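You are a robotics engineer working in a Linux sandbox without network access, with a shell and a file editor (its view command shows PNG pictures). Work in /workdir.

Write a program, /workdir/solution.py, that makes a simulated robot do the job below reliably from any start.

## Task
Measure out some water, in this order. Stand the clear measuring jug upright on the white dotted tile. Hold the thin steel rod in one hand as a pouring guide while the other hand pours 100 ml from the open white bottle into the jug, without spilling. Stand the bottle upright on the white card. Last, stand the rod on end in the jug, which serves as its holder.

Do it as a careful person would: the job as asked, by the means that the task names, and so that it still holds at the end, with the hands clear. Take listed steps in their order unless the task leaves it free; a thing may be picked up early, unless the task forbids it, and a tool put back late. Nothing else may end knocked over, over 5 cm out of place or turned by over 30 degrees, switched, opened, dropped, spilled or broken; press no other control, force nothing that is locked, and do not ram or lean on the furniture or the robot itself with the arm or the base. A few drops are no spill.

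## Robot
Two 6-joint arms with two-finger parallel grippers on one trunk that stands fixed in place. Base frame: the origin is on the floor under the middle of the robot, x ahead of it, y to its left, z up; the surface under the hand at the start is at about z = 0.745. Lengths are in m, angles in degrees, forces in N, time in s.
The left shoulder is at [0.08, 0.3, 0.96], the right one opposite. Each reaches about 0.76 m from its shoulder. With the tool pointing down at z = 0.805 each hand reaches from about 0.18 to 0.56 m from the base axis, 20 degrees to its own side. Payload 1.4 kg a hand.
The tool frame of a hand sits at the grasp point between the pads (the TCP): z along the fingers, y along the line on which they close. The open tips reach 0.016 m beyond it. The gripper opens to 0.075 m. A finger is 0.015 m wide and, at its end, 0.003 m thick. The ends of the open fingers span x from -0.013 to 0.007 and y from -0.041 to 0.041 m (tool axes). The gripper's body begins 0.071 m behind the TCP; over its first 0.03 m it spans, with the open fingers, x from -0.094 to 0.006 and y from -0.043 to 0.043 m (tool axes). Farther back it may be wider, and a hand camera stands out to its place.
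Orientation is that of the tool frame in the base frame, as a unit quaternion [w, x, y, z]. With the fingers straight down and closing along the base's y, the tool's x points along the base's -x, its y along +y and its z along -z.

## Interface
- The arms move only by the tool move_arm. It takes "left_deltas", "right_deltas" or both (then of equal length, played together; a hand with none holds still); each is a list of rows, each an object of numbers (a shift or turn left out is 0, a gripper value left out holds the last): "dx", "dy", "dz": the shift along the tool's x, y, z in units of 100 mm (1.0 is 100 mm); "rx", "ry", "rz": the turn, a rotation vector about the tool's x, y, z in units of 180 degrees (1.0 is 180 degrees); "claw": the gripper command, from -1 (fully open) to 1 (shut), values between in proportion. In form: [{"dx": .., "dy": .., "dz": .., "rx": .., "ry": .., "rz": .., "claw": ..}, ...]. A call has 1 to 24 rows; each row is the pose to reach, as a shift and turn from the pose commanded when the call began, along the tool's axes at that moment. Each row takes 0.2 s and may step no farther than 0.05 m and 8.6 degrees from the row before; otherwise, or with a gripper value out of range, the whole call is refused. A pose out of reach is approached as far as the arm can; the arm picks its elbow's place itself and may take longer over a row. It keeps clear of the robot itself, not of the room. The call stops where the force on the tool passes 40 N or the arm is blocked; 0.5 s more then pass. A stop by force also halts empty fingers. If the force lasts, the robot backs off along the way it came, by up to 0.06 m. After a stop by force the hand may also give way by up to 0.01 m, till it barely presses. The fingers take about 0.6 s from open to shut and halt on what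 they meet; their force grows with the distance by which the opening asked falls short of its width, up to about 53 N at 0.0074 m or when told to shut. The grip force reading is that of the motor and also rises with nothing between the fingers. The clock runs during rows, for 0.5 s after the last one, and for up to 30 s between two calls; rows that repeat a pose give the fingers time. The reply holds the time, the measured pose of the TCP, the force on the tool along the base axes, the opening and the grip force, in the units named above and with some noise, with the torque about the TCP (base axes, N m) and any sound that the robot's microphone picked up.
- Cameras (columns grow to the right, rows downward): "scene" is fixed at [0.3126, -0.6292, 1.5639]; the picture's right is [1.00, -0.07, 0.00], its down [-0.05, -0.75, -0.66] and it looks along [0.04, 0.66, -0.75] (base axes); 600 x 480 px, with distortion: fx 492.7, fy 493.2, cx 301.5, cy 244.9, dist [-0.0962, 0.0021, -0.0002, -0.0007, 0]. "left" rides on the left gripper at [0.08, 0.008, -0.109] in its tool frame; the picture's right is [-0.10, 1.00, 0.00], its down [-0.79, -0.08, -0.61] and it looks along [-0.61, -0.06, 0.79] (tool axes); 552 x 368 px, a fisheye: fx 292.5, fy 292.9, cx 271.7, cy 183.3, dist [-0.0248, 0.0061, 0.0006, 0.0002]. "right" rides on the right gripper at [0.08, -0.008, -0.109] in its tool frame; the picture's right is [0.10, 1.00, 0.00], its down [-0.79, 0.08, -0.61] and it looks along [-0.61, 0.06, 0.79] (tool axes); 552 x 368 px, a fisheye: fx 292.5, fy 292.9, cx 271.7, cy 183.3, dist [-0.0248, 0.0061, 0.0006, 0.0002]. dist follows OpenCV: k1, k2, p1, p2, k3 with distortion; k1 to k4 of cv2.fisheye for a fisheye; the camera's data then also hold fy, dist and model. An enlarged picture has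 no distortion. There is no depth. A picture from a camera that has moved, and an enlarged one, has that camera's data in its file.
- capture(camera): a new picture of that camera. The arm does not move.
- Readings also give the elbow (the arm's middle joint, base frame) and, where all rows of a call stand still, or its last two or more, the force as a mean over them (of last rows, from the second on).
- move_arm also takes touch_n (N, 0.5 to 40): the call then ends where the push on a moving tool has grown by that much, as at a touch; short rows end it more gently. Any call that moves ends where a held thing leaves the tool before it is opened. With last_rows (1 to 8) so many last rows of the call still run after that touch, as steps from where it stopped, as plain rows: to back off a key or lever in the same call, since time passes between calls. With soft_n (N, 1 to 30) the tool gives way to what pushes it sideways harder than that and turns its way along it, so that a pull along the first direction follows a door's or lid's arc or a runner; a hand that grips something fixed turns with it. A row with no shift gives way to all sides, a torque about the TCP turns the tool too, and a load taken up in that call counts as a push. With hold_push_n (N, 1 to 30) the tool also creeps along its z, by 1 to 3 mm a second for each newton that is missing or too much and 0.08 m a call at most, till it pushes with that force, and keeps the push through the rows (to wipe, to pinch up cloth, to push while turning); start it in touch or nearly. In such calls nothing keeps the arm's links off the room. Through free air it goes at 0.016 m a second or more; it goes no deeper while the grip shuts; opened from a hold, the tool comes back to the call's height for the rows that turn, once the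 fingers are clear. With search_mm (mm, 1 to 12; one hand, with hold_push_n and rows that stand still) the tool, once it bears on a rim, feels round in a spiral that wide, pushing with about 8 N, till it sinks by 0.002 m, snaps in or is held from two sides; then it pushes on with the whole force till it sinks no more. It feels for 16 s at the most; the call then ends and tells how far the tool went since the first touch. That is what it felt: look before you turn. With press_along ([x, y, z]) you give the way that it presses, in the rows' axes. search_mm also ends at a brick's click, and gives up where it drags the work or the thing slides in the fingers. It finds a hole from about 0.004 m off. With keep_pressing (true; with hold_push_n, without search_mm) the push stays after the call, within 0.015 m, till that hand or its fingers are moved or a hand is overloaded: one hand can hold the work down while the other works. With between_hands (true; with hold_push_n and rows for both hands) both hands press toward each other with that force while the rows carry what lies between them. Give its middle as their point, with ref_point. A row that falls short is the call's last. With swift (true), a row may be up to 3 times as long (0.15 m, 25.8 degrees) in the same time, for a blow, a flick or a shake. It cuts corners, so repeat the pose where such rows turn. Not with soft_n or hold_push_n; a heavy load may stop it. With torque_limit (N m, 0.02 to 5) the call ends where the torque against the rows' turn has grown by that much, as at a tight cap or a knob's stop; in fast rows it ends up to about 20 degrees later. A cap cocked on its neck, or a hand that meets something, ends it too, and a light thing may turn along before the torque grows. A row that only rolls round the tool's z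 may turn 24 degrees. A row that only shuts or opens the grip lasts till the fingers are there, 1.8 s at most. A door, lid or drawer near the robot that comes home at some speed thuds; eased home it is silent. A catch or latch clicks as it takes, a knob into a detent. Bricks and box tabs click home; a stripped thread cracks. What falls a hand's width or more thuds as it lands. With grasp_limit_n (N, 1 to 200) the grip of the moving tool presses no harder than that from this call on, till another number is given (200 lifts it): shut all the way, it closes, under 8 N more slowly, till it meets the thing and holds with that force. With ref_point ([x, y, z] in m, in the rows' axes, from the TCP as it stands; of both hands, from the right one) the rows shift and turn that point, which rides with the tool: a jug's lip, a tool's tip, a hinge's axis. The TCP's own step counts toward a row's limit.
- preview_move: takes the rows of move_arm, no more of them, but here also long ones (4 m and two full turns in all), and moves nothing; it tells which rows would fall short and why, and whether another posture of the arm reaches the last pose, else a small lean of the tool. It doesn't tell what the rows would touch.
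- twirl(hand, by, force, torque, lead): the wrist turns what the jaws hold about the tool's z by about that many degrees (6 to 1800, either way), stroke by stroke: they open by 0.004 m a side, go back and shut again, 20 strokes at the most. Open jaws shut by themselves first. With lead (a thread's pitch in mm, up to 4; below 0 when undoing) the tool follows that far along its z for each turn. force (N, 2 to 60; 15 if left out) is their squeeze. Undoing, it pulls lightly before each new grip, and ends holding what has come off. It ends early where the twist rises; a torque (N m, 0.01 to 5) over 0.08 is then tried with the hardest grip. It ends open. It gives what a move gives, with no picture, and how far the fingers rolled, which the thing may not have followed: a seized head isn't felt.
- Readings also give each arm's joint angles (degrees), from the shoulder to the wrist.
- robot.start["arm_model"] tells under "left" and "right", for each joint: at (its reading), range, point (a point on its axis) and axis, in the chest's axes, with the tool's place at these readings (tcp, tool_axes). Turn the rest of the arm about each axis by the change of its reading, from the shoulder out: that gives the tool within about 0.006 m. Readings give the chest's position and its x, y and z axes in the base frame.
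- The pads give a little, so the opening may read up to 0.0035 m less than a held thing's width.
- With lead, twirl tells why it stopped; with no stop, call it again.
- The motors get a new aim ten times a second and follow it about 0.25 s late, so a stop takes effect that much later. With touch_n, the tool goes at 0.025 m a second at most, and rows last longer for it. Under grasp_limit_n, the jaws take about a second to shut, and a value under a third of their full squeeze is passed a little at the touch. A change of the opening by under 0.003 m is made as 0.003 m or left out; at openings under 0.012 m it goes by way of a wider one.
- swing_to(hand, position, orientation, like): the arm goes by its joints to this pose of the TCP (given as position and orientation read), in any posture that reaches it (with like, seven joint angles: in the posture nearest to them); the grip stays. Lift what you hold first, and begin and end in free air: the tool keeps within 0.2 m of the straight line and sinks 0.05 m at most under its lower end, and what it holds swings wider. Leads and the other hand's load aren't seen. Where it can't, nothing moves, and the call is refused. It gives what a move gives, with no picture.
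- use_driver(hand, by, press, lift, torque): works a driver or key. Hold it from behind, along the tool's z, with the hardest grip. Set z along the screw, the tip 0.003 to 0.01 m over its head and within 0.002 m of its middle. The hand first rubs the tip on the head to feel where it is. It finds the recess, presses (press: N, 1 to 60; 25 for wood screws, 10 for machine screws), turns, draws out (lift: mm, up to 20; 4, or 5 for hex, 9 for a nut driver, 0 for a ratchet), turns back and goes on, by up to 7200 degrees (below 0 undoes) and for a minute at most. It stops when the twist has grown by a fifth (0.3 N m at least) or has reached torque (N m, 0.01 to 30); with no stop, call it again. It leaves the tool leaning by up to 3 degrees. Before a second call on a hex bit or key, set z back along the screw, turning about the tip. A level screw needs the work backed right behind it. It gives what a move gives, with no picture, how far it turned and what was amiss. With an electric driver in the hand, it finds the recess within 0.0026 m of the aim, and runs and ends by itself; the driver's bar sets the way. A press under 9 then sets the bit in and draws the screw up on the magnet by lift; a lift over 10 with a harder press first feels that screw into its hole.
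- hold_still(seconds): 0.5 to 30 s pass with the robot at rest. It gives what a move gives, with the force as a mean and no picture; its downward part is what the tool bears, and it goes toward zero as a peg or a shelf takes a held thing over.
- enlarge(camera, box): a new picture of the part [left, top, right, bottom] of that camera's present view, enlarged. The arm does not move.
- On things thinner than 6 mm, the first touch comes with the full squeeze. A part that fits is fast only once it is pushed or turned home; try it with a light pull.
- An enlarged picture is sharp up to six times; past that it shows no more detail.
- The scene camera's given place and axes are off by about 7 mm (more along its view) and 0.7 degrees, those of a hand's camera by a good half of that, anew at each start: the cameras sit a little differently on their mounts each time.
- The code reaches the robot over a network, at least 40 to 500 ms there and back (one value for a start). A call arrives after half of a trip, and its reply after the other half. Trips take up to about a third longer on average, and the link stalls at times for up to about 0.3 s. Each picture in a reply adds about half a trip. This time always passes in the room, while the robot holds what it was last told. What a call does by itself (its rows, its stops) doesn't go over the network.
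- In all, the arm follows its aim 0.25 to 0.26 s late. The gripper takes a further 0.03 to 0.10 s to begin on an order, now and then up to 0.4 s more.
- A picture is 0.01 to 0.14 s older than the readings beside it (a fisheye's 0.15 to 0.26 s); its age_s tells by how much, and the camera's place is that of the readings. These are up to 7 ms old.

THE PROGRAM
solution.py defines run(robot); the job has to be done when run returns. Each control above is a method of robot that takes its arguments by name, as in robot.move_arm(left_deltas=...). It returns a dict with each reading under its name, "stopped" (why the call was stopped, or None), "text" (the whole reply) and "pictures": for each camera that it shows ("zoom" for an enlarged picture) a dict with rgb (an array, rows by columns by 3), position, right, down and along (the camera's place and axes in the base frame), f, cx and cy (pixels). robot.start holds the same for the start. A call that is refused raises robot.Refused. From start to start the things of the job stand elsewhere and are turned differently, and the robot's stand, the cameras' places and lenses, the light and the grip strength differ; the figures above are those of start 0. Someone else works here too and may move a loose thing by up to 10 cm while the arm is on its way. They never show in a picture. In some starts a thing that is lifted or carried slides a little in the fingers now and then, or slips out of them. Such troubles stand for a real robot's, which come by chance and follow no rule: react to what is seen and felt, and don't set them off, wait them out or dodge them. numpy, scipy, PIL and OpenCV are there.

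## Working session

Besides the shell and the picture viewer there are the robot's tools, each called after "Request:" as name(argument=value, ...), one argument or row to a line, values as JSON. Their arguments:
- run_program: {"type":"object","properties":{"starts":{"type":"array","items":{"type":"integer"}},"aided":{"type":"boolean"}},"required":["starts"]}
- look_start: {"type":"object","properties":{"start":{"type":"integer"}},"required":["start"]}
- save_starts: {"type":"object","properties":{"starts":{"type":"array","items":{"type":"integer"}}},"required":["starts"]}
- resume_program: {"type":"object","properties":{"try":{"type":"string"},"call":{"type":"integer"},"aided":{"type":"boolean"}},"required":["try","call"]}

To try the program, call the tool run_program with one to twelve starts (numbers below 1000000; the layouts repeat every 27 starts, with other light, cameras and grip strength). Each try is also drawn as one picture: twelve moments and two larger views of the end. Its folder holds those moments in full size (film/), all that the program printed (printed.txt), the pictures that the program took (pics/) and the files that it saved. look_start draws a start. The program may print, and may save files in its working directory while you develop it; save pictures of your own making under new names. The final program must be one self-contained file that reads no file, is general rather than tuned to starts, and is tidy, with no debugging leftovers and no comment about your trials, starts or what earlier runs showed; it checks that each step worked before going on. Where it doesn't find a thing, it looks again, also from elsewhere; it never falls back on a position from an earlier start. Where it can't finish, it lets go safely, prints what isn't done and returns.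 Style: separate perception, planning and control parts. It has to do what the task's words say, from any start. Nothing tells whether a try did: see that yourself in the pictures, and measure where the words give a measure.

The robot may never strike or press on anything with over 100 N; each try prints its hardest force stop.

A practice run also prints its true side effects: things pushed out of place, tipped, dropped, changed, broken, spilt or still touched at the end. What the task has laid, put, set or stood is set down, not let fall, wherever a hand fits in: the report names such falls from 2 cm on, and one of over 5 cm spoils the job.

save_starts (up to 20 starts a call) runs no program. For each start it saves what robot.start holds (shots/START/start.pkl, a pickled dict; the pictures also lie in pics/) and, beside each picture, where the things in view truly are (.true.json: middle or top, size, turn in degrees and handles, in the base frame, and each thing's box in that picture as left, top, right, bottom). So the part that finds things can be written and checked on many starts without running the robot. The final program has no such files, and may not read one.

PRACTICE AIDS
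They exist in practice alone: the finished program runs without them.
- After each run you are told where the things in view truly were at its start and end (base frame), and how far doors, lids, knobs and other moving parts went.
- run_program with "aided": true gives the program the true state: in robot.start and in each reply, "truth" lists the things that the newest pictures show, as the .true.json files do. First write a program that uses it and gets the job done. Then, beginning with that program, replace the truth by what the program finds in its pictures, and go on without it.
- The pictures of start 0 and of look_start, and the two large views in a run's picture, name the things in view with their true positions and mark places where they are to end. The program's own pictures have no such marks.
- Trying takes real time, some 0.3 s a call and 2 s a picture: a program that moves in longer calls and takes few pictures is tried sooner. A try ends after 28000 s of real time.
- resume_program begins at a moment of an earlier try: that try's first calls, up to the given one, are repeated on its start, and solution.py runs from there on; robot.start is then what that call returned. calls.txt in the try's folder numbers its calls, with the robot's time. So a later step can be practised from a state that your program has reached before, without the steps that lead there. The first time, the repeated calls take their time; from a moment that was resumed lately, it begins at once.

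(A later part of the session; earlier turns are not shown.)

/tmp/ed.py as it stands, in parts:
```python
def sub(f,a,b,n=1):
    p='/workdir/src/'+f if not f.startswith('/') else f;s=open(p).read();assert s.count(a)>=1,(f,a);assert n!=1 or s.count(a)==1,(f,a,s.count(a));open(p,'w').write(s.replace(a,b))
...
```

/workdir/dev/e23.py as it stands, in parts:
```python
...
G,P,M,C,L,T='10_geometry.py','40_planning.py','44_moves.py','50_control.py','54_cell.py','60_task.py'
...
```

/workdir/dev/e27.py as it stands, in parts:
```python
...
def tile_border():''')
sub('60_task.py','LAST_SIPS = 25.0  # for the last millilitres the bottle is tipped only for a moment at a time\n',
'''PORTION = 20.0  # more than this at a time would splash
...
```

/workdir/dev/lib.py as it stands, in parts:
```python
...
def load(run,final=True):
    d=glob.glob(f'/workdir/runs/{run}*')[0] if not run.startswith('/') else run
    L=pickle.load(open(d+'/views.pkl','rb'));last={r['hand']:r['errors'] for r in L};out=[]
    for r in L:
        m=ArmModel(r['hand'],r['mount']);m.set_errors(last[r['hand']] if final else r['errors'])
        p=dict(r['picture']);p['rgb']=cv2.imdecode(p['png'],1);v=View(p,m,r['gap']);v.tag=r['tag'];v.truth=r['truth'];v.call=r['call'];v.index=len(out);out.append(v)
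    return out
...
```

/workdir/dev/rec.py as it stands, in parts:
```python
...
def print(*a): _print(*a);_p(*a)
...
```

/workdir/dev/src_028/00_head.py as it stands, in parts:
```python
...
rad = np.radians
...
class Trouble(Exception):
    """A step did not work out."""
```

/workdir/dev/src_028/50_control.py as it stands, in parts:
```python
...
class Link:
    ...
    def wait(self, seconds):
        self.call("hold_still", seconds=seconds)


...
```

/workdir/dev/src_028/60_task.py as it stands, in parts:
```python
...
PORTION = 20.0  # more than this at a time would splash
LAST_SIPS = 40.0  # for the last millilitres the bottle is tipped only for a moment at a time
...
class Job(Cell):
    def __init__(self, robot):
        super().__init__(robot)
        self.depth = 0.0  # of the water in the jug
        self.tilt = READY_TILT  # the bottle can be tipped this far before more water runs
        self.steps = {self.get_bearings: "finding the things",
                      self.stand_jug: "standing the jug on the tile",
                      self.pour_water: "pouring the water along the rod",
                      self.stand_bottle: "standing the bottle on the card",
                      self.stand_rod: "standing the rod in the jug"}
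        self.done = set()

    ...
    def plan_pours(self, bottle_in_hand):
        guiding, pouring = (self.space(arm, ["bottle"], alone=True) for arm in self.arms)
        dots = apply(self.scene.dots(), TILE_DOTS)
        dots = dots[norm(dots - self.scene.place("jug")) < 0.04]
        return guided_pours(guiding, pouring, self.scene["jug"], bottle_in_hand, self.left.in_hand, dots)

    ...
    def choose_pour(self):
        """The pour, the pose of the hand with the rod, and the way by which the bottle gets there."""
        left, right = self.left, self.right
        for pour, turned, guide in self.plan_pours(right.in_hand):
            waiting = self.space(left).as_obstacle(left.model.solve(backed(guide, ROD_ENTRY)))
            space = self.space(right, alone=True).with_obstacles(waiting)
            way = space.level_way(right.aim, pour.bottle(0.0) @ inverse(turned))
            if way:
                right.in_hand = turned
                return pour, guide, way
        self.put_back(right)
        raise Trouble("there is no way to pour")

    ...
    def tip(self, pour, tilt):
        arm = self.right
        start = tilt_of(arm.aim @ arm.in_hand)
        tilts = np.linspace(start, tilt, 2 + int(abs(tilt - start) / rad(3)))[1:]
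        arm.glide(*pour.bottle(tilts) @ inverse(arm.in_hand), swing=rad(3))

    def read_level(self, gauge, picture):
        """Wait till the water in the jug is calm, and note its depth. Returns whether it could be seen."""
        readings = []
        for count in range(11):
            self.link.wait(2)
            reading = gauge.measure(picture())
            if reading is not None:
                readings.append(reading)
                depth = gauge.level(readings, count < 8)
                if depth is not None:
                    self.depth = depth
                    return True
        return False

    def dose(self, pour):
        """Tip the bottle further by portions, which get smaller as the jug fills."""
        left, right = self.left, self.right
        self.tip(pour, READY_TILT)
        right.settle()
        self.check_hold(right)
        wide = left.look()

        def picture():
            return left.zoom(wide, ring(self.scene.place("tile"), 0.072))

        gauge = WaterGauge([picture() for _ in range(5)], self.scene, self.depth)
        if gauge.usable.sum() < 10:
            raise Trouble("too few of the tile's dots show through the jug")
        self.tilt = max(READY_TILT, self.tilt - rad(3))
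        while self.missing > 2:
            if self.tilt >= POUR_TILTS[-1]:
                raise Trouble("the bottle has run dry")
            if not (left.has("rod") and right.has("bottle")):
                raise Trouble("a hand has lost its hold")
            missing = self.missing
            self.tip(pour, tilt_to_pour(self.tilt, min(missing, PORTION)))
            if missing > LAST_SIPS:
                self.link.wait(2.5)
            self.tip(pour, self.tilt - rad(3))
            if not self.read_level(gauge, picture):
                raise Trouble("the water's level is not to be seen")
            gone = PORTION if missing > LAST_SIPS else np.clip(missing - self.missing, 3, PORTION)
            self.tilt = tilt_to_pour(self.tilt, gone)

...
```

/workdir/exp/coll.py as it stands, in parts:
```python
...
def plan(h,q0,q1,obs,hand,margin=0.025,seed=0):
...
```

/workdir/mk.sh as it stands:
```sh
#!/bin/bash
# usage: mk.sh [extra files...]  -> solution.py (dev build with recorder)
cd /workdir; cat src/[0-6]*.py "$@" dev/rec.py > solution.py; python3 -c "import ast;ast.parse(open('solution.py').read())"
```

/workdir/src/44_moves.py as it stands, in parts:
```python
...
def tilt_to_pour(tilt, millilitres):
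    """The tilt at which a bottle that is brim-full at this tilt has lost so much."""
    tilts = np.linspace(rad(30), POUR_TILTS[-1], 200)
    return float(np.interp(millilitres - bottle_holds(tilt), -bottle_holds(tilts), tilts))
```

```bash
cd /workdir/dev; export OMP_NUM_THREADS=1 OPENBLAS_NUM_THREADS=1; cat > e72.py <<'E'
from ed import *
f='60_task.py'
sub(f,'''        self.steps = {self.get_bearings''','''        self.bearings = []  # of the pours that have been begun
        self.steps = {self.get_bearings''')
sub(f,'''        """The pour, the pose of the hand with the rod, and the way by which the bottle gets there."""
        left, right = self.left, self.right
        for pour, turned, guide in self.plan_pours(right.in_hand):
''','''        """A pour not yet tried if there is one, the guiding hand's pose, and the way by which the bottle gets there."""
        left, right = self.left, self.right
        plans = sorted(self.plan_pours(right.in_hand), key=lambda plan: self.bearings.count(plan[0].bearing))
        for pour, turned, guide in plans:
''')
sub(f,'''                right.in_hand = turned
''','''                right.in_hand = turned
                self.bearings.append(pour.bearing)
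''')
sub(f,'''        """Wait till the water in the jug is calm, and note its depth. Returns whether it could be seen."""''','''        """Wait till the water in the jug is calm, and note its depth."""''')
sub(f,'''                    self.depth = depth
                    return True
        return False
''','''                    self.depth = depth
                    return
        raise Trouble("the water's level is not to be seen")
''')
sub(f,'''            self.tip(pour, tilt_to_pour(self.tilt, min(missing, PORTION)))
            if missing > LAST_SIPS:
                self.link.wait(2.5)
            self.tip(pour, self.tilt - rad(3))
            if not self.read_level(gauge, picture):
                raise Trouble("the water's level is not to be seen")
''','''            try:
                self.tip(pour, tilt_to_pour(self.tilt, min(missing, PORTION)))
                if missing > LAST_SIPS:
                    self.link.wait(2.5)
            finally:
                self.tip(pour, self.tilt - rad(3))
                self.read_level(gauge, picture)
''')
E
python e72.py; awk 'length>120{print FILENAME": "FNR}' ../src/*.py; python plan4.py 2>&1 | cut -c1-170
```

```text
0 l grasp#0 25 dn n8 bearing 120 slant 42 inc 21 room 0.021 entry 0.026 way 1 card 2.0 1 rest lean 11/31 gap 0.014 5.2s
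1 l shift 0.12 grasp#0 25 dn n8 bearing 150 slant 34 inc 20 room 0.016 entry 0.022 way 2 card 2.0 1 rest lean 11/11 gap 0.014 5.4s
2 l grasp#0 25 dn n8 bearing 130 slant 34 inc 18 room 0.012 entry 0.016 way 2 card 2.0 1 rest lean 11/21 gap 0.014 3.7s
3 l shift 0.09 grasp#0 25 dn n8 bearing 140 slant 34 inc 18 room 0.012 entry 0.016 way 1 card 2.0 1 rest lean 11/11 gap 0.014 5.3s
4 l shift 0.03 grasp#0 25 up n8 bearing 120 slant 34 inc 18 room 0.013 entry 0.017 way 1 card 2.0 1 rest lean 11/21 gap 0.014 5.4s
5 r shift 0.03 grasp#0 25 dn n8 bearing 140 slant 34 inc 18 room 0.012 entry 0.017 way 1 card 2.0 1 rest lean 11/21 gap 0.014 5.8s
6 l grasp#0 25 dn n8 bearing 140 slant 42 inc 21 room 0.007 entry 0.014 way 2 card 2.0 1 rest lean 11/31 gap 0.014 3.9s
7 l shift 0.02 grasp#0 25 dn n8 bearing 110 slant 42 inc 23 room 0.007 entry 0.014 way 1 card 2.0 1 rest lean 11/41 gap 0.014 8.3s
8 l grasp#0 25 dn n8 bearing 130 slant 34 inc 20 room 0.022 entry 0.025 way 1 card 1.9 1 rest lean 11/31 gap 0.014 2.4s
9 r grasp#0 25 dn n8 bearing 140 slant 34 inc 18 room 0.012 entry 0.017 way 1 card 2.0 1 rest lean 11/31 gap 0.014 3.5s
10 l shift 0.06 grasp#0 25 dn n8 bearing 130 slant 34 inc 18 room 0.012 entry 0.016 way 1 card 2.0 1 rest lean 11/11 gap 0.014 5.4s
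11 l grasp#0 25 dn n8 bearing 130 slant 34 inc 18 room 0.012 entry 0.016 way 2 card 2.0 1 rest lean 11/21 gap 0.014 3.5s
12 r shift 0.07 grasp#0 25 up n8 bearing 160 slant 18 inc 17 room 0.016 entry 0.011 way 2 card 2.0 1 rest lean 11/41 gap 0.014 5.3s
13 l shift 0.06 grasp#0 25 dn n8 bearing 140 slant 34 inc 20 room 0.014 entry 0.018 way 2 card 2.0 1 rest lean 11/41 gap 0.014 5.4s
14 l grasp#0 25 dn n8 bearing 150 slant 34 inc 20 room 0.012 entry 0.018 way 1 card 1.9 1 rest lean 11/41 gap 0.014 4.7s
15 l shift 0.19 grasp#0 25 dn n8 bearing 150 slant 34 inc 18 room 0.012 entry 0.016 way 2 card 2.0 1 rest lean 11/11 gap 0.014 9.2s
16 r shift 0.04 grasp#0 25 up n8 bearing 110 slant 42 inc 19 room 0.007 entry 0.013 way 1 card 2.0 1 rest lean 11/11 gap 0.014 8.6s
17 l grasp#0 20 dn n8 bearing 120 slant 34 inc 18 room 0.013 entry 0.017 way 1 card 1.6 2 rest lean 11/21 gap 0.014 3.1s
18 l shift 0.07 grasp#0 25 dn n8 bearing 120 slant 42 inc 23 room 0.007 entry 0.014 way 1 card 2.0 1 rest lean 11/21 gap 0.014 9.0s
19 l grasp#0 25 dn n7 bearing 120 slant 34 inc 23 room 0.010 entry 0.012 way 1 card 2.0 1 rest lean 11/11 gap 0.014 6.6s
20 l shift 0.04 grasp#0 25 dn n8 bearing 150 slant 34 inc 18 room 0.012 entry 0.016 way 2 card 2.0 1 rest lean 11/41 gap 0.014 7.7s
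21 l grasp#1 20 dn n4 bearing 110 slant 42 inc 25 room 0.006 entry 0.011 way 1 card 1.6 3 rest lean 15/25 gap 0.021 4.3s
22 l grasp#0 25 dn n8 bearing 150 slant 34 inc 18 room 0.012 entry 0.016 way 1 card 2.0 1 rest lean 11/21 gap 0.014 6.3s
23 l grasp#0 25 dn n8 bearing 130 slant 34 inc 18 room 0.012 entry 0.016 way 1 card 1.5 2 rest lean 11/11 gap 0.014 3.8s
24 l shift 0.03 grasp#0 25 dn n8 bearing 130 slant 34 inc 20 room 0.009 entry 0.011 way 2 card 2.0 1 rest lean 11/11 gap 0.014 8.9s
25 l shift 0.07 grasp#0 25 dn n8 bearing 130 slant 42 inc 21 room 0.021 entry 0.026 way 1 card 2.0 1 rest lean 11/11 gap 0.014 9.1s
26 l grasp#0 25 dn n8 bearing 120 slant 34 inc 20 room 0.012 entry 0.013 way 1 card 2.0 1 rest lean 11/31 gap 0.014 4.6s
```

```bash
cd /workdir; cat exp/weigh.py; ./mk.sh exp/weigh.py; python -c "import ast;ast.parse(open('solution.py').read())"
```

```text
# ---- dev: emptying the jug at the end to learn the true amount
_fin=Job.finish
def _finish(self):
    _fin(self)
    print('TRUTH AT END',[(t['name'],t['centre'],t['yaw'],t['tilt']) for t in self.link.call('capture',camera='scene').get('truth',[])])
    self.scene.poses.pop('rod',None);_p('weigh')
    for _ in range(3):
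        try:
            arm=next((a for a in self.arms if a.held),None)
            if arm is None:
                arm,grasp=self.plan_jug();self.take(arm,'jug',self.scene['jug']@grasp);self.lift(arm)
            sp=self.airspace(arm);J=RANDOM.uniform(JOINT_LOW+.1,JOINT_HIGH-.1,(60000,6));T=arm.model.tool(J)
            J=J[(tilt_of(T@arm.in_hand)>rad(115))&(T[:,0,3]>self.scene.bench_edge+.05)&(T[:,2,3]<1.1)];J=J[sp.clearance(J)>.03]
            for j in J[np.argsort(norm(J-arm.joints))][:10]:
                r=self.route(arm,j)
                if r: arm.travel(r);self.link.wait(12);print('emptied',np.degrees(tilt_of(arm.pose@arm.in_hand)));return
        except Trouble as t: print('weigh',t)
Job.finish=_finish
```

Request:
run_program(
  starts=[162,189,201,202,203,204,205,206],
  aided=true,
)

```text
start 162: the program ran to its end; ended at 1040 s after 523 calls; force stops 0; side effects: jug tipped; spilled 100 ml or g; jug is still touched; something was spilt; picture: runs/029_start162/film.png
truly, at the start (base frame, m): measuring jug middle [0.571, -0.065, 0.817], turned -155.0 degrees; calibration tile middle [0.317, -0.067, 0.753], turned 104.0 degrees; extension bar middle [0.356, 0.167, 0.754], turned 127.0 degrees; water bottle middle [0.391, -0.187, 0.839], turned 163.0 degrees; index card middle [0.517, -0.262, 0.746], turned -20.0 degrees; bottle cap middle [0.58, 0.27, 0.753], turned 0.0 degrees
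truly, at the end (base frame, m): measuring jug middle [0.546, 0.862, 0.992], turned -67.0 degrees; calibration tile middle [0.317, -0.067, 0.753], turned 104.0 degrees; extension bar middle [0.37, 0.842, 0.751], turned -175.0 degrees; water bottle middle [0.52, -0.259, 0.841], turned -164.0 degrees; index card middle [0.519, -0.261, 0.746], turned -21.0 degrees
truly, parts that move: right wall cupboard door turns from 0 (shut) to 108 (open) degrees: 0 at the start, 0 to 0 on the way, 0 at the end; left wall cupboard door turns from 0 (shut) to 108 (open) degrees: 0 at the start, 0 to 0 on the way, 0 at the end
Trouble in pouring the water along the rod: the rod is no longer where it was.
The jug holds about 100 ml.
TRUTH AT END [('measuring jug', [0.306, -0.057, 0.833], 130.0, 0), ('calibration tile', [0.317, -0.067, 0.753], 104.0, 0), ('extension bar', [0.283, -0.069, 0.84], 176.0, 77), ('water bottle', [0.52, -0.259, 0.841], -164.0, 0), ('index card', [0.519, -0.261, 0.746], -21.0, 0), ('bottle cap', [0.58, 0.27, 0.753], 0.0, 0)]
emptied 114.09486884907375
real time 1475 cpu 132 calls 523 pictures 186 MB 511

start 189: the program ran to its end; ended at 1018 s after 544 calls; force stops 0; side effects: jug tipped; spilled 96 ml or g; jug is still touched; something was spilt; picture: runs/029_start189/film.png
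truly, at the start (base frame, m): measuring jug middle [0.571, -0.065, 0.817], turned -155.0 degrees; calibration tile middle [0.317, -0.067, 0.753], turned 104.0 degrees; extension bar middle [0.356, 0.167, 0.754], turned 127.0 degrees; water bottle middle [0.391, -0.187, 0.839], turned 163.0 degrees; index card middle [0.517, -0.262, 0.746], turned -20.0 degrees; bottle cap middle [0.58, 0.27, 0.753], turned 0.0 degrees
truly, at the end (base frame, m): measuring jug middle [0.432, 0.995, 0.996], turned 179.0 degrees; calibration tile middle [0.317, -0.067, 0.753], turned 104.0 degrees; extension bar middle [0.466, 0.744, 0.752], turned 96.0 degrees; water bottle middle [0.522, -0.259, 0.841], turned -162.0 degrees; index card middle [0.518, -0.261, 0.746], turned -20.0 degrees; fire extinguisher middle [0.609, 1.149, 0.759], turned -90.0 degrees
truly, parts that move: right wall cupboard door turns from 0 (shut) to 108 (open) degrees: 0 at the start, 0 to 0 on the way, 0 at the end
Trouble in standing the jug on the tile: the jug is no longer where it was.
The jug holds about 99 ml.
TRUTH AT END [('measuring jug', [0.303, -0.063, 0.833], 150.0, 0), ('calibration tile', [0.317, -0.067, 0.753], 104.0, 0), ('extension bar', [0.282, -0.07, 0.84], 173.0, 78), ('water bottle', [0.522, -0.259, 0.841], -162.0, 0), ('index card', [0.518, -0.261, 0.746], -20.0, 0), ('bottle cap', [0.58, 0.27, 0.753], 0.0, 0)]
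emptied 111.56412176650397
real time 1571 cpu 135 calls 544 pictures 200 MB 517

start 201: the program ran to its end; ended at 906 s after 532 calls; force stops 0; side effects: jug tipped; spilled 100 ml or g; extension bar is still touched; jug is still touched; something was spilt; picture: runs/029_start201/film.png
truly, at the start (base frame, m): measuring jug middle [0.563, 0.079, 0.817], turned 95.0 degrees; calibration tile middle [0.378, -0.001, 0.753], turned -94.0 degrees; extension bar middle [0.333, 0.185, 0.754], turned -180.0 degrees; water bottle middle [0.286, -0.25, 0.839], turned 37.0 degrees; index card middle [0.483, -0.192, 0.746], turned -49.0 degrees; bottle cap middle [0.58, 0.27, 0.753], turned 0.0 degrees
truly, at the end (base frame, m): measuring jug middle [0.544, -0.279, 1.028], turned -162.0 degrees; calibration tile middle [0.378, -0.001, 0.753], turned -94.0 degrees; extension bar middle [0.544, -0.249, 1.065], turned 97.0 degrees; water bottle middle [0.473, -0.188, 0.841], turned 24.0 degrees; index card middle [0.479, -0.188, 0.746], turned -49.0 degrees
truly, parts that move: right wall cupboard door turns from 0 (shut) to 108 (open) degrees: 0 at the start, 0 to 0 on the way, 0 at the end
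Trouble in pouring the water along the rod: the rod is no longer where it was.
The jug holds about 100 ml.
TRUTH AT END [('measuring jug', [0.381, 0.007, 0.833], 88.0, 0), ('calibration tile', [0.378, -0.001, 0.753], -94.0, 0), ('extension bar', [0.349, -0.013, 0.84], -173.0, 78), ('water bottle', [0.481, -0.193, 0.841], 25.0, 0), ('index card', [0.484, -0.192, 0.746], -49.0, 0), ('bottle cap', [0.58, 0.27, 0.753], 0.0, 0)]
emptied 119.76359903810008
real time 1388 cpu 112 calls 532 pictures 193 MB 499

start 202: the program ran to its end; ended at 1114 s after 533 calls; force stops 0; side effects: jug tipped; spilled 98 ml or g; extension bar is still touched; jug is still touched; something was spilt; picture: runs/029_start202/film.png
truly, at the start (base frame, m): measuring jug middle [0.461, 0.157, 0.817], turned 95.0 degrees; calibration tile middle [0.392, -0.082, 0.753], turned -73.0 degrees; extension bar middle [0.34, 0.279, 0.754], turned -179.0 degrees; water bottle middle [0.377, -0.206, 0.839], turned 75.0 degrees; index card middle [0.578, -0.263, 0.746], turned 66.0 degrees; bottle cap middle [0.58, 0.27, 0.753], turned 0.0 degrees
truly, at the end (base frame, m): measuring jug middle [0.516, 0.971, 0.979], turned -36.0 degrees; calibration tile middle [0.392, -0.082, 0.753], turned -73.0 degrees; extension bar middle [0.485, 0.959, 1.013], turned -124.0 degrees; water bottle middle [0.581, -0.266, 0.841], turned 105.0 degrees; index card middle [0.579, -0.261, 0.746], turned 66.0 degrees; fire extinguisher middle [0.609, 1.149, 0.759], turned -90.0 degrees
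truly, parts that move: right wall cupboard door turns from 0 (shut) to 108 (open) degrees: 0 at the start, 0 to 0 on the way, 0 at the end
The jug holds about 98 ml.
TRUTH AT END [('measuring jug', [0.393, -0.075, 0.833], 94.0, 0), ('calibration tile', [0.392, -0.082, 0.753], -73.0, 0), ('extension bar', [0.362, -0.097, 0.84], -180.0, 77), ('water bottle', [0.581, -0.266, 0.841], 105.0, 0), ('index card', [0.579, -0.261, 0.746], 66.0, 0), ('bottle cap', [0.58, 0.27, 0.753], 0.0, 0)]
weigh the fingers did not close on the jug
emptied 118.89638683931761
real time 1547 cpu 104 calls 533 pictures 186 MB 504

start 203: the program ran to its end; ended at 974 s after 510 calls; force stops 0; side effects: jug tipped; spilled 101 ml or g; extension bar is still touched; jug is still touched; something was spilt; picture: runs/029_start203/film.png
truly, at the start (base frame, m): measuring jug middle [0.553, 0.04, 0.817], turned 96.0 degrees; calibration tile middle [0.328, 0.109, 0.753], turned 75.0 degrees; extension bar middle [0.34, 0.29, 0.754], turned -139.0 degrees; water bottle middle [0.387, -0.08, 0.839], turned 33.0 degrees; index card middle [0.577, -0.166, 0.746], turned -58.0 degrees; bottle cap middle [0.58, 0.37, 0.753], turned 0.0 degrees
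truly, at the end (base frame, m): measuring jug middle [0.517, 0.917, 0.94], turned 53.0 degrees; calibration tile middle [0.328, 0.109, 0.753], turned 75.0 degrees; extension bar middle [0.549, 0.886, 0.954], turned -112.0 degrees; water bottle middle [0.576, -0.176, 0.841], turned 75.0 degrees; index card middle [0.577, -0.166, 0.746], turned -58.0 degrees
truly, parts that move: right wall cupboard door turns from 0 (shut) to 108 (open) degrees: 0 at the start, 0 to 0 on the way, 0 at the end
The jug holds about 101 ml.
TRUTH AT END [('measuring jug', [0.326, 0.12, 0.833], 97.0, 0), ('calibration tile', [0.328, 0.109, 0.753], 75.0, 0), ('extension bar', [0.296, 0.1, 0.84], -174.0, 77), ('water bottle', [0.576, -0.176, 0.841], 75.0, 0), ('index card', [0.577, -0.166, 0.746], -58.0, 0), ('bottle cap', [0.58, 0.37, 0.753], 0.0, 0)]
weigh the fingers did not close on the jug
emptied 111.88267591093732
real time 1441 cpu 105 calls 510 pictures 184 MB 508

start 204: the program ran to its end; ended at 2240 s after 950 calls; force stops 0; side effects: water bottle tipped; spilled 38 ml or g; something was spilt; picture: runs/029_start204/film.png
truly, at the start (base frame, m): measuring jug middle [0.494, 0.113, 0.817], turned -108.0 degrees; calibration tile middle [0.335, 0.032, 0.753], turned -83.0 degrees; extension bar middle [0.223, 0.123, 0.754], turned -96.0 degrees; water bottle middle [0.327, -0.122, 0.839], turned 164.0 degrees; index card middle [0.512, -0.147, 0.746], turned -151.0 degrees; bottle cap middle [0.53, 0.37, 0.753], turned 0.0 degrees
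truly, at the end (base frame, m): measuring jug middle [0.361, 0.118, 0.827], turned -168.0 degrees; calibration tile middle [0.335, 0.032, 0.753], turned -83.0 degrees; extension bar middle [0.296, 0.274, 0.752], turned 100.0 degrees; water bottle middle [0.354, -0.2, 0.779], turned -166.0 degrees; index card middle [0.516, -0.145, 0.746], turned -148.0 degrees; bottle cap middle [0.53, 0.37, 0.753], turned 0.0 degrees
truly, parts that move: right wall cupboard door turns from 0 (shut) to 108 (open) degrees: 0 at the start, 0 to 0 on the way, 0 at the end; left wall cupboard door turns from 0 (shut) to 108 (open) degrees: 0 at the start, 0 to 0 on the way, 0 at the end
Trouble in pouring the water along the rod: move_arm: stopped in row 8 (left hand): the held thing left the tool; the commanded pose is now the measured one.
Trouble in pouring the water along the rod: move_arm: stopped in row 1 (left hand): the held thing left the tool; the commanded pose is now the measured one.
Trouble in pouring the water along the rod: move_arm: left hand out of reach, approached as far as the arm can: row 4 (row 4: joint 6 at its end (1 is at the shoulder); short by 0.012 m and 0.0 degrees).
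Trouble in pouring the water along the rod: move_arm: stopped in row 10 (left hand): the held thing left the tool; the commanded pose is now the measured one.
Trouble in pouring the water along the rod: there is no way to pour.
Trouble in pouring the water along the rod: the bottle is not to be seen.
Trouble in pouring the water along the rod: move_arm: right hand out of reach, approached as far as the arm can: row 14 (row 14: joint 4 at its end (1 is at the shoulder); short by 0.006 m and 3.0 degrees).
Trouble in pouring the water along the rod: the bottle is not to be seen.
Not done: pouring the water along the rod.
Not done: standing the bottle on the card.
Not done: standing the rod in the jug.
The jug holds about 0 ml.
TRUTH AT END [('measuring jug', [0.354, 0.117, 0.827], -171.0, 15), ('calibration tile', [0.335, 0.032, 0.753], -83.0, 0), ('extension bar', [0.296, 0.274, 0.752], 100.0, 90), ('water bottle', [0.354, -0.2, 0.779], -166.0, 90), ('index card', [0.516, -0.145, 0.746], -148.0, 0), ('bottle cap', [0.53, 0.37, 0.753], 0.0, 0)]
weigh the jug is not to be seen
weigh the jug is not to be seen
weigh the jug is not where it seemed to be
real time 2643 cpu 425 calls 945 pictures 347 MB 571

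start 205: the program ran to its end; ended at 1150 s after 539 calls; force stops 0; side effects: jug tipped; extension bar on the floor; spilled 101 ml or g; water bottle/cap was pushed out of place; jug is still touched; something was spilt; picture: runs/029_start205/film.png
truly, at the start (base frame, m): measuring jug middle [0.489, -0.075, 0.817], turned 0.0 degrees; calibration tile middle [0.301, -0.095, 0.753], turned 179.0 degrees; extension bar middle [0.383, 0.111, 0.754], turned -115.0 degrees; water bottle middle [0.299, -0.287, 0.839], turned -160.0 degrees; index card middle [0.53, -0.273, 0.746], turned 9.0 degrees; bottle cap middle [0.53, 0.27, 0.753], turned 0.0 degrees
truly, at the end (base frame, m): measuring jug middle [0.379, 0.973, 0.952], turned 34.0 degrees; calibration tile middle [0.301, -0.095, 0.753], turned 179.0 degrees; extension bar middle [0.151, 0.53, 0.009], turned -99.0 degrees; water bottle middle [0.531, -0.27, 0.841], turned 180.0 degrees; index card middle [0.53, -0.272, 0.746], turned 9.0 degrees; fire extinguisher middle [0.559, 1.149, 0.759], turned -90.0 degrees
truly, parts that move: right wall cupboard door turns from 0 (shut) to 108 (open) degrees: 0 at the start, 0 to 0 on the way, 0 at the end
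Trouble in standing the jug on the tile: the jug is no longer where it was.
The jug holds about 99 ml.
TRUTH AT END [('measuring jug', [0.314, -0.095, 0.833], 4.0, 0), ('calibration tile', [0.301, -0.095, 0.753], 179.0, 0), ('extension bar', [0.279, -0.073, 0.84], 138.0, 77), ('water bottle', [0.531, -0.27, 0.841], 180.0, 0), ('index card', [0.53, -0.272, 0.746], 9.0, 0), ('bottle cap', [0.53, 0.27, 0.753], 0.0, 0)]
emptied 110.97534231812824
real time 1477 cpu 123 calls 539 pictures 184 MB 512

start 206: the program ran to its end; ended at 1147 s after 670 calls; force stops 0; side effects: jug tipped; spilled 101 ml or g; jug is still touched; something was spilt; picture: runs/029_start206/film.png
truly, at the start (base frame, m): measuring jug middle [0.631, 0.007, 0.817], turned 166.0 degrees; calibration tile middle [0.418, -0.125, 0.753], turned -36.0 degrees; extension bar middle [0.422, 0.126, 0.754], turned 87.0 degrees; water bottle middle [0.381, -0.28, 0.84], turned -42.0 degrees; index card middle [0.555, -0.164, 0.746], turned 112.0 degrees; bottle cap middle [0.63, 0.27, 0.753], turned 0.0 degrees
truly, at the end (base frame, m): measuring jug middle [0.43, 0.978, 0.895], turned 169.0 degrees; calibration tile middle [0.418, -0.125, 0.753], turned -36.0 degrees; extension bar middle [0.391, 0.819, 0.752], turned -90.0 degrees; water bottle middle [0.556, -0.166, 0.841], turned -2.0 degrees; index card middle [0.557, -0.161, 0.746], turned 111.0 degrees; fire extinguisher middle [0.659, 1.149, 0.759], turned -90.0 degrees
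truly, parts that move: right wall cupboard door turns from 0 (shut) to 108 (open) degrees: 0 at the start, 0 to 0 on the way, 0 at the end; left wall cupboard door turns from 0 (shut) to 108 (open) degrees: 0 at the start, 0 to 0 on the way, 0 at the end
Trouble in standing the jug on the tile: the jug is no longer where it was.
The jug holds about 99 ml.
TRUTH AT END [('measuring jug', [0.408, -0.122, 0.833], 161.0, 0), ('calibration tile', [0.418, -0.125, 0.753], -36.0, 0), ('extension bar', [0.394, -0.115, 0.84], 143.0, 76), ('water bottle', [0.556, -0.166, 0.841], -2.0, 0), ('index card', [0.557, -0.161, 0.746], 111.0, 0), ('bottle cap', [0.63, 0.27, 0.753], 0.0, 0)]
emptied 113.84008682524137
real time 1791 cpu 121 calls 670 pictures 248 MB 517
```

```bash
cd /workdir; cut -c1-190 runs/029_start204/log.txt | grep -v "no route" | sed -n 1,125p
```

```text
[90 t143 v49] calibrate 20 1.1 0.6
[90 t143 v49] tile [-0.0027  0.0027  0.    ] err [0. 0. 8.] yaw -83/-83 tilt 0.0/0
[90 t143 v49] find bottle 26 0.61 err [ 2. -0.  0.] yaw 0/164 tilt 0.0/0
[90 t143 v49] find card 26 0.82 err [2. 1. 1.] yaw 30/-151 tilt 0.0/0
[90 t143 v49] find rod 26 0.46 err [-0. -0. -2.] yaw -95/-96 tilt 91.6/0
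[90 t143 v49] find jug 26 0.32 err [16. 15.  1.] yaw 0/-108 tilt 0.0/0
[90 t143 v49]   turn err [-2.  1.  1.] yaw -106/-108 tilt 0.0/0
[90 t143 v49] == done get_bearings
[100 t187 v55] find jug 6 0.36 err [1. 3. 1.] yaw -106/-108 tilt 0.0/0
[100 t187 v55]   turn err [0. 4. 1.] yaw -110/-108 tilt 0.0/0
[102 t193 v55] grip left (0.042,) 0.0421 0.2 [2.1, 0.7, 0.6]
[105 t203 v56] find jug 1 0.19 err [20. 17.  1.] yaw 0/-108 tilt 0.0/0
[105 t203 v56] still there jug True
[109 t211 v56] grip left (0,) 0.0073 55.6 [-1.3, 1.2, 1.1]
[113 t218 v56]   settle left jug [-6, 3, -13] [-1, 0, 0]
[121 t231 v58] tile [-0.0027  0.0027  0.    ] err [-1.  1.  8.] yaw -83/-83 tilt 0.0/0
[130 t251 v63] in hand jug 0.35 change [-3.5  2.5  1.3] [ 2.1 -1.7  1. ] err [1. 1. 1.] yaw 171/174 tilt 1.8/1
[136 t265 v63] grip left (0.042,) 0.0419 0.1 [-2.2, 1.8, 1.1]
[146 t281 v69] find jug 6 0.40 err [-0.  1.  1.] yaw 172/177 tilt 0.0/0
[146 t281 v69]   turn err [-0. -0.  1.] yaw 177/177 tilt 0.0/0
[148 t292 v69] == done stand_jug
[154 t303 v73] find rod 4 0.54 err [-1. -0. -2.] yaw -95/-96 tilt 91.6/0
[154 t303 v73] rod shift True
[155 t308 v73] grip left (0.03,) 0.0299 0.0 [0.2, 2.2, -0.3]
[158 t318 v74] find rod 1 0.46 err [-1.  1. -2.] yaw -96/-96 tilt 91.6/0
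[158 t318 v74] still there rod True
[162 t327 v74] grip left (0,) 0.0104 54.9 [-1.0, 0.2, 0.5]
[170 t341 v74] grip left (0.03,) 0.0304 0.1 [-0.4, -0.3, 1.9]
[177 t352 v78] find rod 4 0.50 err [-1.  1. -2.] yaw -99/-100 tilt 91.6/0
[178 t356 v78] grip left (0.03,) 0.0304 0.0 [-2.5, -3.1, 1.5]
[180 t360 v79] find rod 1 0.49 err [ 1.  9. -2.] yaw -99/-100 tilt 91.6/0
[180 t360 v79] still there rod True
[185 t370 v79] grip left (0,) 0.0101 55.2 [0.0, 0.6, 5.8]
[186 t371 v79] grip left (0, 1.5) 0.0109 6.0 [0.1, 0.9, 7.2]
[189 t380 v79]   before firm grip 0.0109 4.9
[190 t381 v79] grip left (0,) 0.0101 54.7 [-1.0, 0.3, -1.1]
[201 t408 v84] in hand rod 0.40 change [-2.  -0.4  3.1] [-0.  -2.4  0. ] err [-3.  1. -0.] yaw 145/144 tilt 26.1/66
[201 t408 v84] == done take_rod
[209 t422 v89] find card 4 0.71 err [2. 2. 1.] yaw 30/-151 tilt 0.0/0
[215 t432 v93] find bottle 4 0.56 err [1. 0. 0.] yaw 0/164 tilt 0.0/0
[216 t447 v93] grip right (0.075,) 0.0749 0.1 [2.1, -0.6, 0.0]
[219 t457 v94] find bottle 1 0.29 err [-2. -4.  0.] yaw 0/164 tilt 0.0/0
[219 t457 v94] still there bottle True
[226 t469 v94] grip right (0,) 0.0658 54.8 [-1.1, -0.9, 1.7]
[228 t472 v94]   settle right bottle [-7, -3, -10] [-1, -1, -2]
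[229 t472 v95] in hand bottle 0.27 change [-4.3  0.2  1.1] [-0.1 -3.   0.2] err [-0. -2.  4.] yaw -0/164 tilt 2.4/1
[229 t472 v95] == done take_bottle
[229 t472 v95] pour bearing 150 back 0.003 slant 42 bottle 118.0 -0.9
[230 t472 v95]   [stop] move_arm: stopped in row 8 (left hand): the held thing left the tool; the commanded pose is now the measured one [([-15.0, -31.0, 122.0, 54.0, -17.0, 55.0], 'rod'), (
[230 t472 v95] Trouble in pouring the water along the rod: move_arm: stopped in row 8 (left hand): the held thing left the tool; the commanded pose is now the measured one.
[231 t484 v95] grip left (0.03,) 0.0299 0.0 [0.3, -0.5, -0.4]
[233 t488 v95] grip right (0,) 0.0658 55.3 [0.0, -0.5, -1.1]
[240 t501 v99] find rod 4 0.48 err [-2. -1. -1.] yaw 156/157 tilt 91.6/68
[246 t511 v103] find rod 4 0.48 err [-1. -0. -1.] yaw 156/157 tilt 91.6/68
[246 t511 v103] rod shift True
[247 t517 v103] grip left (0.03,) 0.0299 0.0 [-2.9, -1.4, -0.1]
[250 t524 v104] find rod 1 0.47 err [ 1.  0. -1.] yaw 157/157 tilt 91.6/68
[250 t524 v104] still there rod True
[253 t531 v104] grip left (0,) 0.0104 54.7 [-1.3, 0.5, 3.7]
[261 t546 v104] grip left (0.03,) 0.0304 0.0 [-1.5, 0.7, 1.4]
[268 t557 v108] find rod 4 0.46 err [ 3.  1. -2.] yaw 103/101 tilt 91.6/68
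[269 t562 v108] grip left (0.03,) 0.0304 0.0 [-1.7, 2.4, -0.3]
[271 t565 v109] find rod 1 0.40 err [ 2.  8. -2.] yaw 103/101 tilt 91.6/68
[271 t565 v109] still there rod True
[275 t573 v109] grip left (0,) 0.0104 55.1 [-2.3, -0.5, 6.6]
[276 t575 v109] grip left (0, 1.5) 0.0109 5.5 [-0.3, 1.1, 7.3]
[279 t583 v109]   before firm grip 0.0109 4.3
[280 t583 v109]   [stop] move_arm: stopped in row 1 (left hand): the held thing left the tool; the commanded pose is now the measured one [([22.0, -3.0, 142.0, 52.0, -48.0, 103.0], 'rod'), (
[280 t583 v109] Trouble in pouring the water along the rod: move_arm: stopped in row 1 (left hand): the held thing left the tool; the commanded pose is now the measured one.
[281 t588 v109] grip left (0.03,) 0.0299 0.0 [-0.6, 0.7, -0.7]
[282 t588 v109]   [stop] move_arm: left hand out of reach, approached as far as the arm can: row 4 (row 4: joint 6 at its end (1 is at the shoulder); short by 0.012 m and 0.0 degrees) [([30.
[282 t588 v109] Trouble in pouring the water along the rod: move_arm: left hand out of reach, approached as far as the arm can: row 4 (row 4: joint 6 at its end (1 is at the shoulder); short
[283 t592 v109] grip right (0,) 0.0658 54.9 [0.5, 0.3, -0.3]
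[290 t606 v113] find rod 4 0.52 err [-7. -1.  0.] yaw 102/100 tilt 91.6/112
[296 t615 v117] find rod 4 0.47 err [-3. -0.  0.] yaw 102/100 tilt 91.6/112
[297 t619 v117] grip left (0.03,) 0.0299 0.0 [-1.2, -1.8, 0.6]
[299 t624 v118] find rod 1 0.41 err [3. 2. 0.] yaw 103/100 tilt 91.6/112
[299 t624 v118] still there rod True
[305 t636 v118] grip left (0,) 0.0104 55.2 [-2.1, -1.1, 4.0]
[306 t637 v118] grip left (0, 1.5) 0.0109 5.6 [-2.9, -1.1, 3.9]
[308 t639 v118]   [stop] move_arm: stopped in row 10 (left hand): the held thing left the tool; the commanded pose is now the measured one [([-9.0, 2.0, 136.0, 43.0, -3.0, 69.0], 'rod'), ([1
[308 t639 v118] Trouble in pouring the water along the rod: move_arm: stopped in row 10 (left hand): the held thing left the tool; the commanded pose is now the measured one.
[309 t645 v118] grip left (0.03,) 0.0299 0.3 [0.2, -0.3, -0.2]
[311 t648 v118] grip right (0,) 0.0658 54.4 [1.0, 0.7, -0.4]
[318 t660 v122] find rod 4 0.43 err [ 1. -0.  0.] yaw 105/102 tilt 91.6/90
[324 t671 v126] find rod 4 0.57 err [-1. -0.  0.] yaw 102/102 tilt 91.6/90
[325 t676 v126] grip left (0.03,) 0.0299 0.0 [0.6, 1.7, 0.0]
[327 t679 v127] find rod 1 0.47 err [2. 2. 0.] yaw 108/102 tilt 91.6/90
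[327 t679 v127] still there rod True
[334 t692 v127] grip left (0,) 0.0101 54.9 [-0.4, -3.5, 12.0]
[335 t693 v127] grip left (0, 1.5) 0.0109 5.9 [-0.9, -1.6, 11.9]
[339 t703 v127]   settle left rod [1, 4, -7] [1, 0, 1]
[339 t703 v127]   before firm grip 0.0109 4.7
[340 t705 v127] grip left (0,) 0.0101 54.8 [2.2, 2.4, -0.6]
[350 t722 v132] in hand rod 0.24 change [-2.7  0.6  4. ] [-0.2 -1.3  0.1] err [-2. -3.  1.] yaw 145/141 tilt 25.5/94
[350 t722 v132] == done take_rod
[354 t742 v132]   settle right bottle [0, -6, -58] [-1, -1, -24]
[358 t748 v132]   settle right bottle [-2, -1, -21] [-4, -5, -30]
[362 t755 v132]   settle right bottle [-6, -4, -26] [-7, -8, -36]
[366 t761 v132]   settle right bottle [-13, -9, -30] [-10, -9, -26]
[370 t768 v132]   settle right bottle [-15, -11, -22] [-11, -6, -14]
[374 t775 v132]   settle right bottle [-8, -9, -13] [-6, -2, -5]
[382 t788 v132]   settle right bottle [0, 3, 10] [0, 4, 9]
[383 t790 v132] grip right (0.075,) 0.0749 0.1 [0.1, -1.4, 1.7]
[384 t792 v132] Trouble in pouring the water along the rod: there is no way to pour.
[384 t792 v132]   before firm grip 0.0101 55.0
[385 t793 v132] grip left (0,) 0.0101 55.3 [0.0, 0.7, -1.4]
[393 t808 v136] find card 4 0.73 err [2. 2. 1.] yaw 30/-151 tilt 0.0/0
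[399 t819 v140] find bottle 4 0.63 err [1. 0. 0.] yaw 135/-176 tilt 0.0/0
[400 t834 v140] grip right (0.075,) 0.0749 0.0 [1.8, 0.5, 2.0]
[403 t843 v141] find bottle 1 0.20 err [-22.  60.  60.] yaw 0/-165 tilt 0.0/90
[403 t843 v141] still there bottle False
[409 t855 v145] find bottle 4 0.15 err [-4. 28. 60.] yaw 0/-165 tilt 0.0/90
[418 t878 v148] find bottle 3 0.27 err [269.  57.  60.] yaw 0/-165 tilt 0.0/90
[436 t927 v154] find bottle 6 0.21 err [126.  30.  60.] yaw 0/-165 tilt 0.0/90
[461 t1001 v163] find bottle 9 0.14 err [228.  14.  60.] yaw 0/-165 tilt 0.0/90
[461 t1001 v163] Trouble in pouring the water along the rod: the bottle is not to be seen.
[461 t1001 v163]   before firm grip 0.0101 55.5
[462 t1006 v163] grip left (0,) 0.0101 55.8 [0.4, 1.0, 0.1]
[469 t1016 v167] find card 4 0.57 err [-1.  0.  1.] yaw 30/-148 tilt 0.0/0
[475 t1026 v171] find bottle 4 0.16 err [-46. -44.  60.] yaw 0/-166 tilt 0.0/90
[476 t1026 v171]   [stop] move_arm: right hand out of reach, approached as far as the arm can: row 14 (row 14: joint 4 at its end (1 is at the shoulder); short by 0.006 m and 3.0 degrees) [(
[476 t1026 v171] Trouble in pouring the water along the rod: move_arm: right hand out of reach, approached as far as the arm can: row 14 (row 14: joint 4 at its end (1 is at the shoulder); s
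[476 t1026 v171]   before firm grip 0.0101 55.3
[477 t1035 v171] grip left (0,) 0.0101 54.7 [-0.7, 0.6, 0.2]
```

View /workdir/runs/029_start204/film.png

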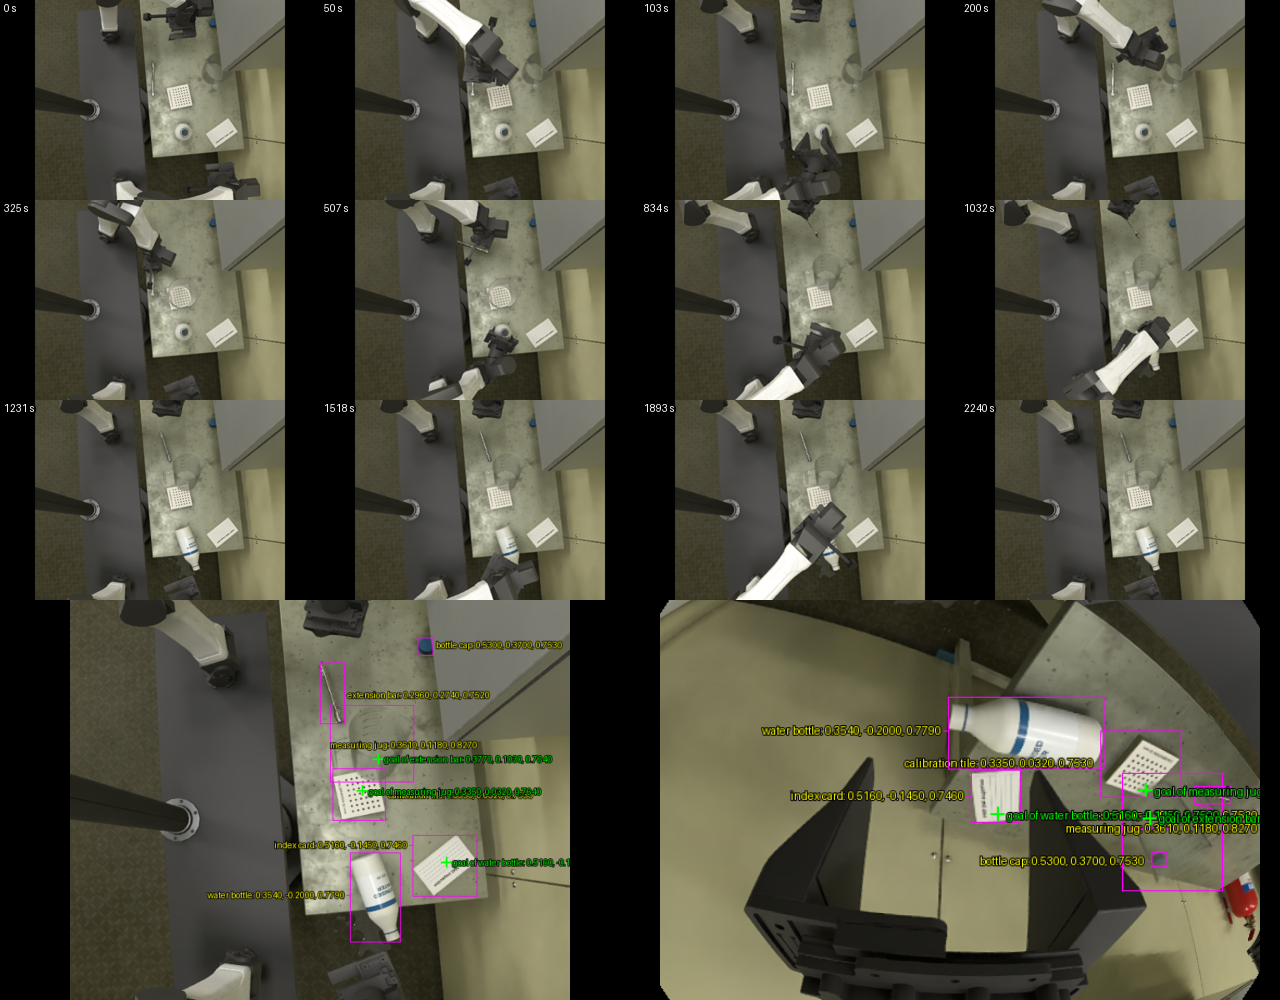

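```bash
cd /workdir/dev; export OMP_NUM_THREADS=1; ls ../runs/029_start204 | head; sed -n '229,233p;280,283p' ../runs/029_start204/calls.txt | cut -c1-200; cat > q72.py <<'E'
from lib import *
L=pickle.load(open('/workdir/runs/029_start204/views.pkl','rb'))
last=None
for i,r in enumerate(L[93:142],93):
    H=r['held']['right'];T=r['truth'];s=f"{H[0]} {H[2][:3,3].round(4)} b{T['water bottle']['centre']} {T['water bottle']['tilt']} jug {T['measuring jug']['centre']} {T['measuring jug']['tilt']}"
    if s!=last: print(i,r['call'],r['hand'],s)
    last=s
E
python q72.py
```

```text
calls.txt
film
film.png
log.txt
pics
printed.txt
solution.py
views.pkl
229 472.5 s capture
230 481.3 s move_arm
231 482.6 s hold_still
232 484.3 s move_arm
233 486.4 s move_arm
280 583.4 s move_arm
281 584.6 s move_arm
282 586.0 s hold_still
283 587.6 s move_arm
93 215 right None [ 0.2849 -0.2029  0.9254] b[0.327, -0.122, 0.839] 0 jug [0.323, 0.031, 0.833] 0
94 219 right None [ 0.3021 -0.1682  0.8509] b[0.327, -0.122, 0.839] 0 jug [0.323, 0.031, 0.833] 0
95 229 right bottle [ 0.3241 -0.1201  0.8512] b[0.326, -0.123, 0.865] 1 jug [0.323, 0.031, 0.833] 0
96 236 left bottle [ 0.3195 -0.1227  0.8449] b[0.322, -0.125, 0.86] 3 jug [0.323, 0.031, 0.833] 0
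98 239 left bottle [ 0.3194 -0.1228  0.8448] b[0.322, -0.126, 0.859] 3 jug [0.323, 0.031, 0.833] 0
100 242 left bottle [ 0.3193 -0.1229  0.8446] b[0.321, -0.126, 0.859] 3 jug [0.323, 0.031, 0.833] 0
102 245 left bottle [ 0.3192 -0.1229  0.8445] b[0.321, -0.126, 0.859] 3 jug [0.323, 0.031, 0.833] 0
104 250 left bottle [ 0.3188 -0.1232  0.8442] b[0.321, -0.126, 0.859] 3 jug [0.323, 0.031, 0.833] 0
105 264 left bottle [ 0.3184 -0.1234  0.8437] b[0.321, -0.126, 0.858] 3 jug [0.323, 0.031, 0.833] 0
109 271 left bottle [ 0.3182 -0.1237  0.8436] b[0.321, -0.126, 0.858] 3 jug [0.323, 0.031, 0.833] 0
110 286 left bottle [ 0.3137 -0.1259  0.838 ] b[0.316, -0.128, 0.852] 5 jug [0.323, 0.031, 0.833] 0
112 289 left bottle [ 0.3134 -0.1259  0.8379] b[0.316, -0.128, 0.852] 5 jug [0.323, 0.031, 0.833] 0
114 292 left bottle [ 0.3133 -0.126   0.8377] b[0.316, -0.128, 0.852] 5 jug [0.323, 0.031, 0.833] 0
116 295 left bottle [ 0.3132 -0.126   0.8376] b[0.316, -0.128, 0.852] 5 jug [0.323, 0.031, 0.833] 0
118 299 left bottle [ 0.313  -0.1262  0.8371] b[0.316, -0.129, 0.852] 5 jug [0.323, 0.031, 0.833] 0
119 314 left bottle [ 0.3087 -0.1287  0.8319] b[0.312, -0.131, 0.847] 6 jug [0.323, 0.031, 0.833] 0
121 317 left bottle [ 0.3085 -0.1288  0.8317] b[0.312, -0.131, 0.846] 6 jug [0.323, 0.031, 0.833] 0
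123 320 left bottle [ 0.3083 -0.1289  0.8315] b[0.311, -0.131, 0.846] 6 jug [0.323, 0.031, 0.833] 0
125 323 left bottle [ 0.3082 -0.1289  0.8314] b[0.311, -0.131, 0.846] 6 jug [0.323, 0.031, 0.833] 0
127 327 left bottle [ 0.3081 -0.129   0.8313] b[0.311, -0.131, 0.846] 6 jug [0.323, 0.031, 0.833] 0
128 345 right bottle [0.2174 0.1809 0.938 ] b[0.213, 0.18, 0.945] 69 jug [0.299, 0.112, 0.827] 14
130 348 right bottle [0.3126 0.1428 0.9502] b[0.309, 0.135, 0.954] 58 jug [0.342, 0.136, 0.825] 10
133 388 right None [ 0.4743 -0.1766  0.8273] b[0.328, -0.12, 0.839] 0 jug [0.354, 0.117, 0.827] 15
135 392 right None [ 0.4346 -0.2698  0.8376] b[0.328, -0.12, 0.839] 0 jug [0.354, 0.117, 0.827] 15
137 395 right None [ 0.275  -0.2332  0.9038] b[0.328, -0.12, 0.839] 0 jug [0.354, 0.117, 0.827] 15
139 398 right None [ 0.2762 -0.1201  0.9715] b[0.328, -0.12, 0.839] 0 jug [0.354, 0.117, 0.827] 15
141 403 right None [ 0.2795 -0.1778  0.8291] b[0.365, -0.197, 0.779] 90 jug [0.354, 0.117, 0.827] 15
```

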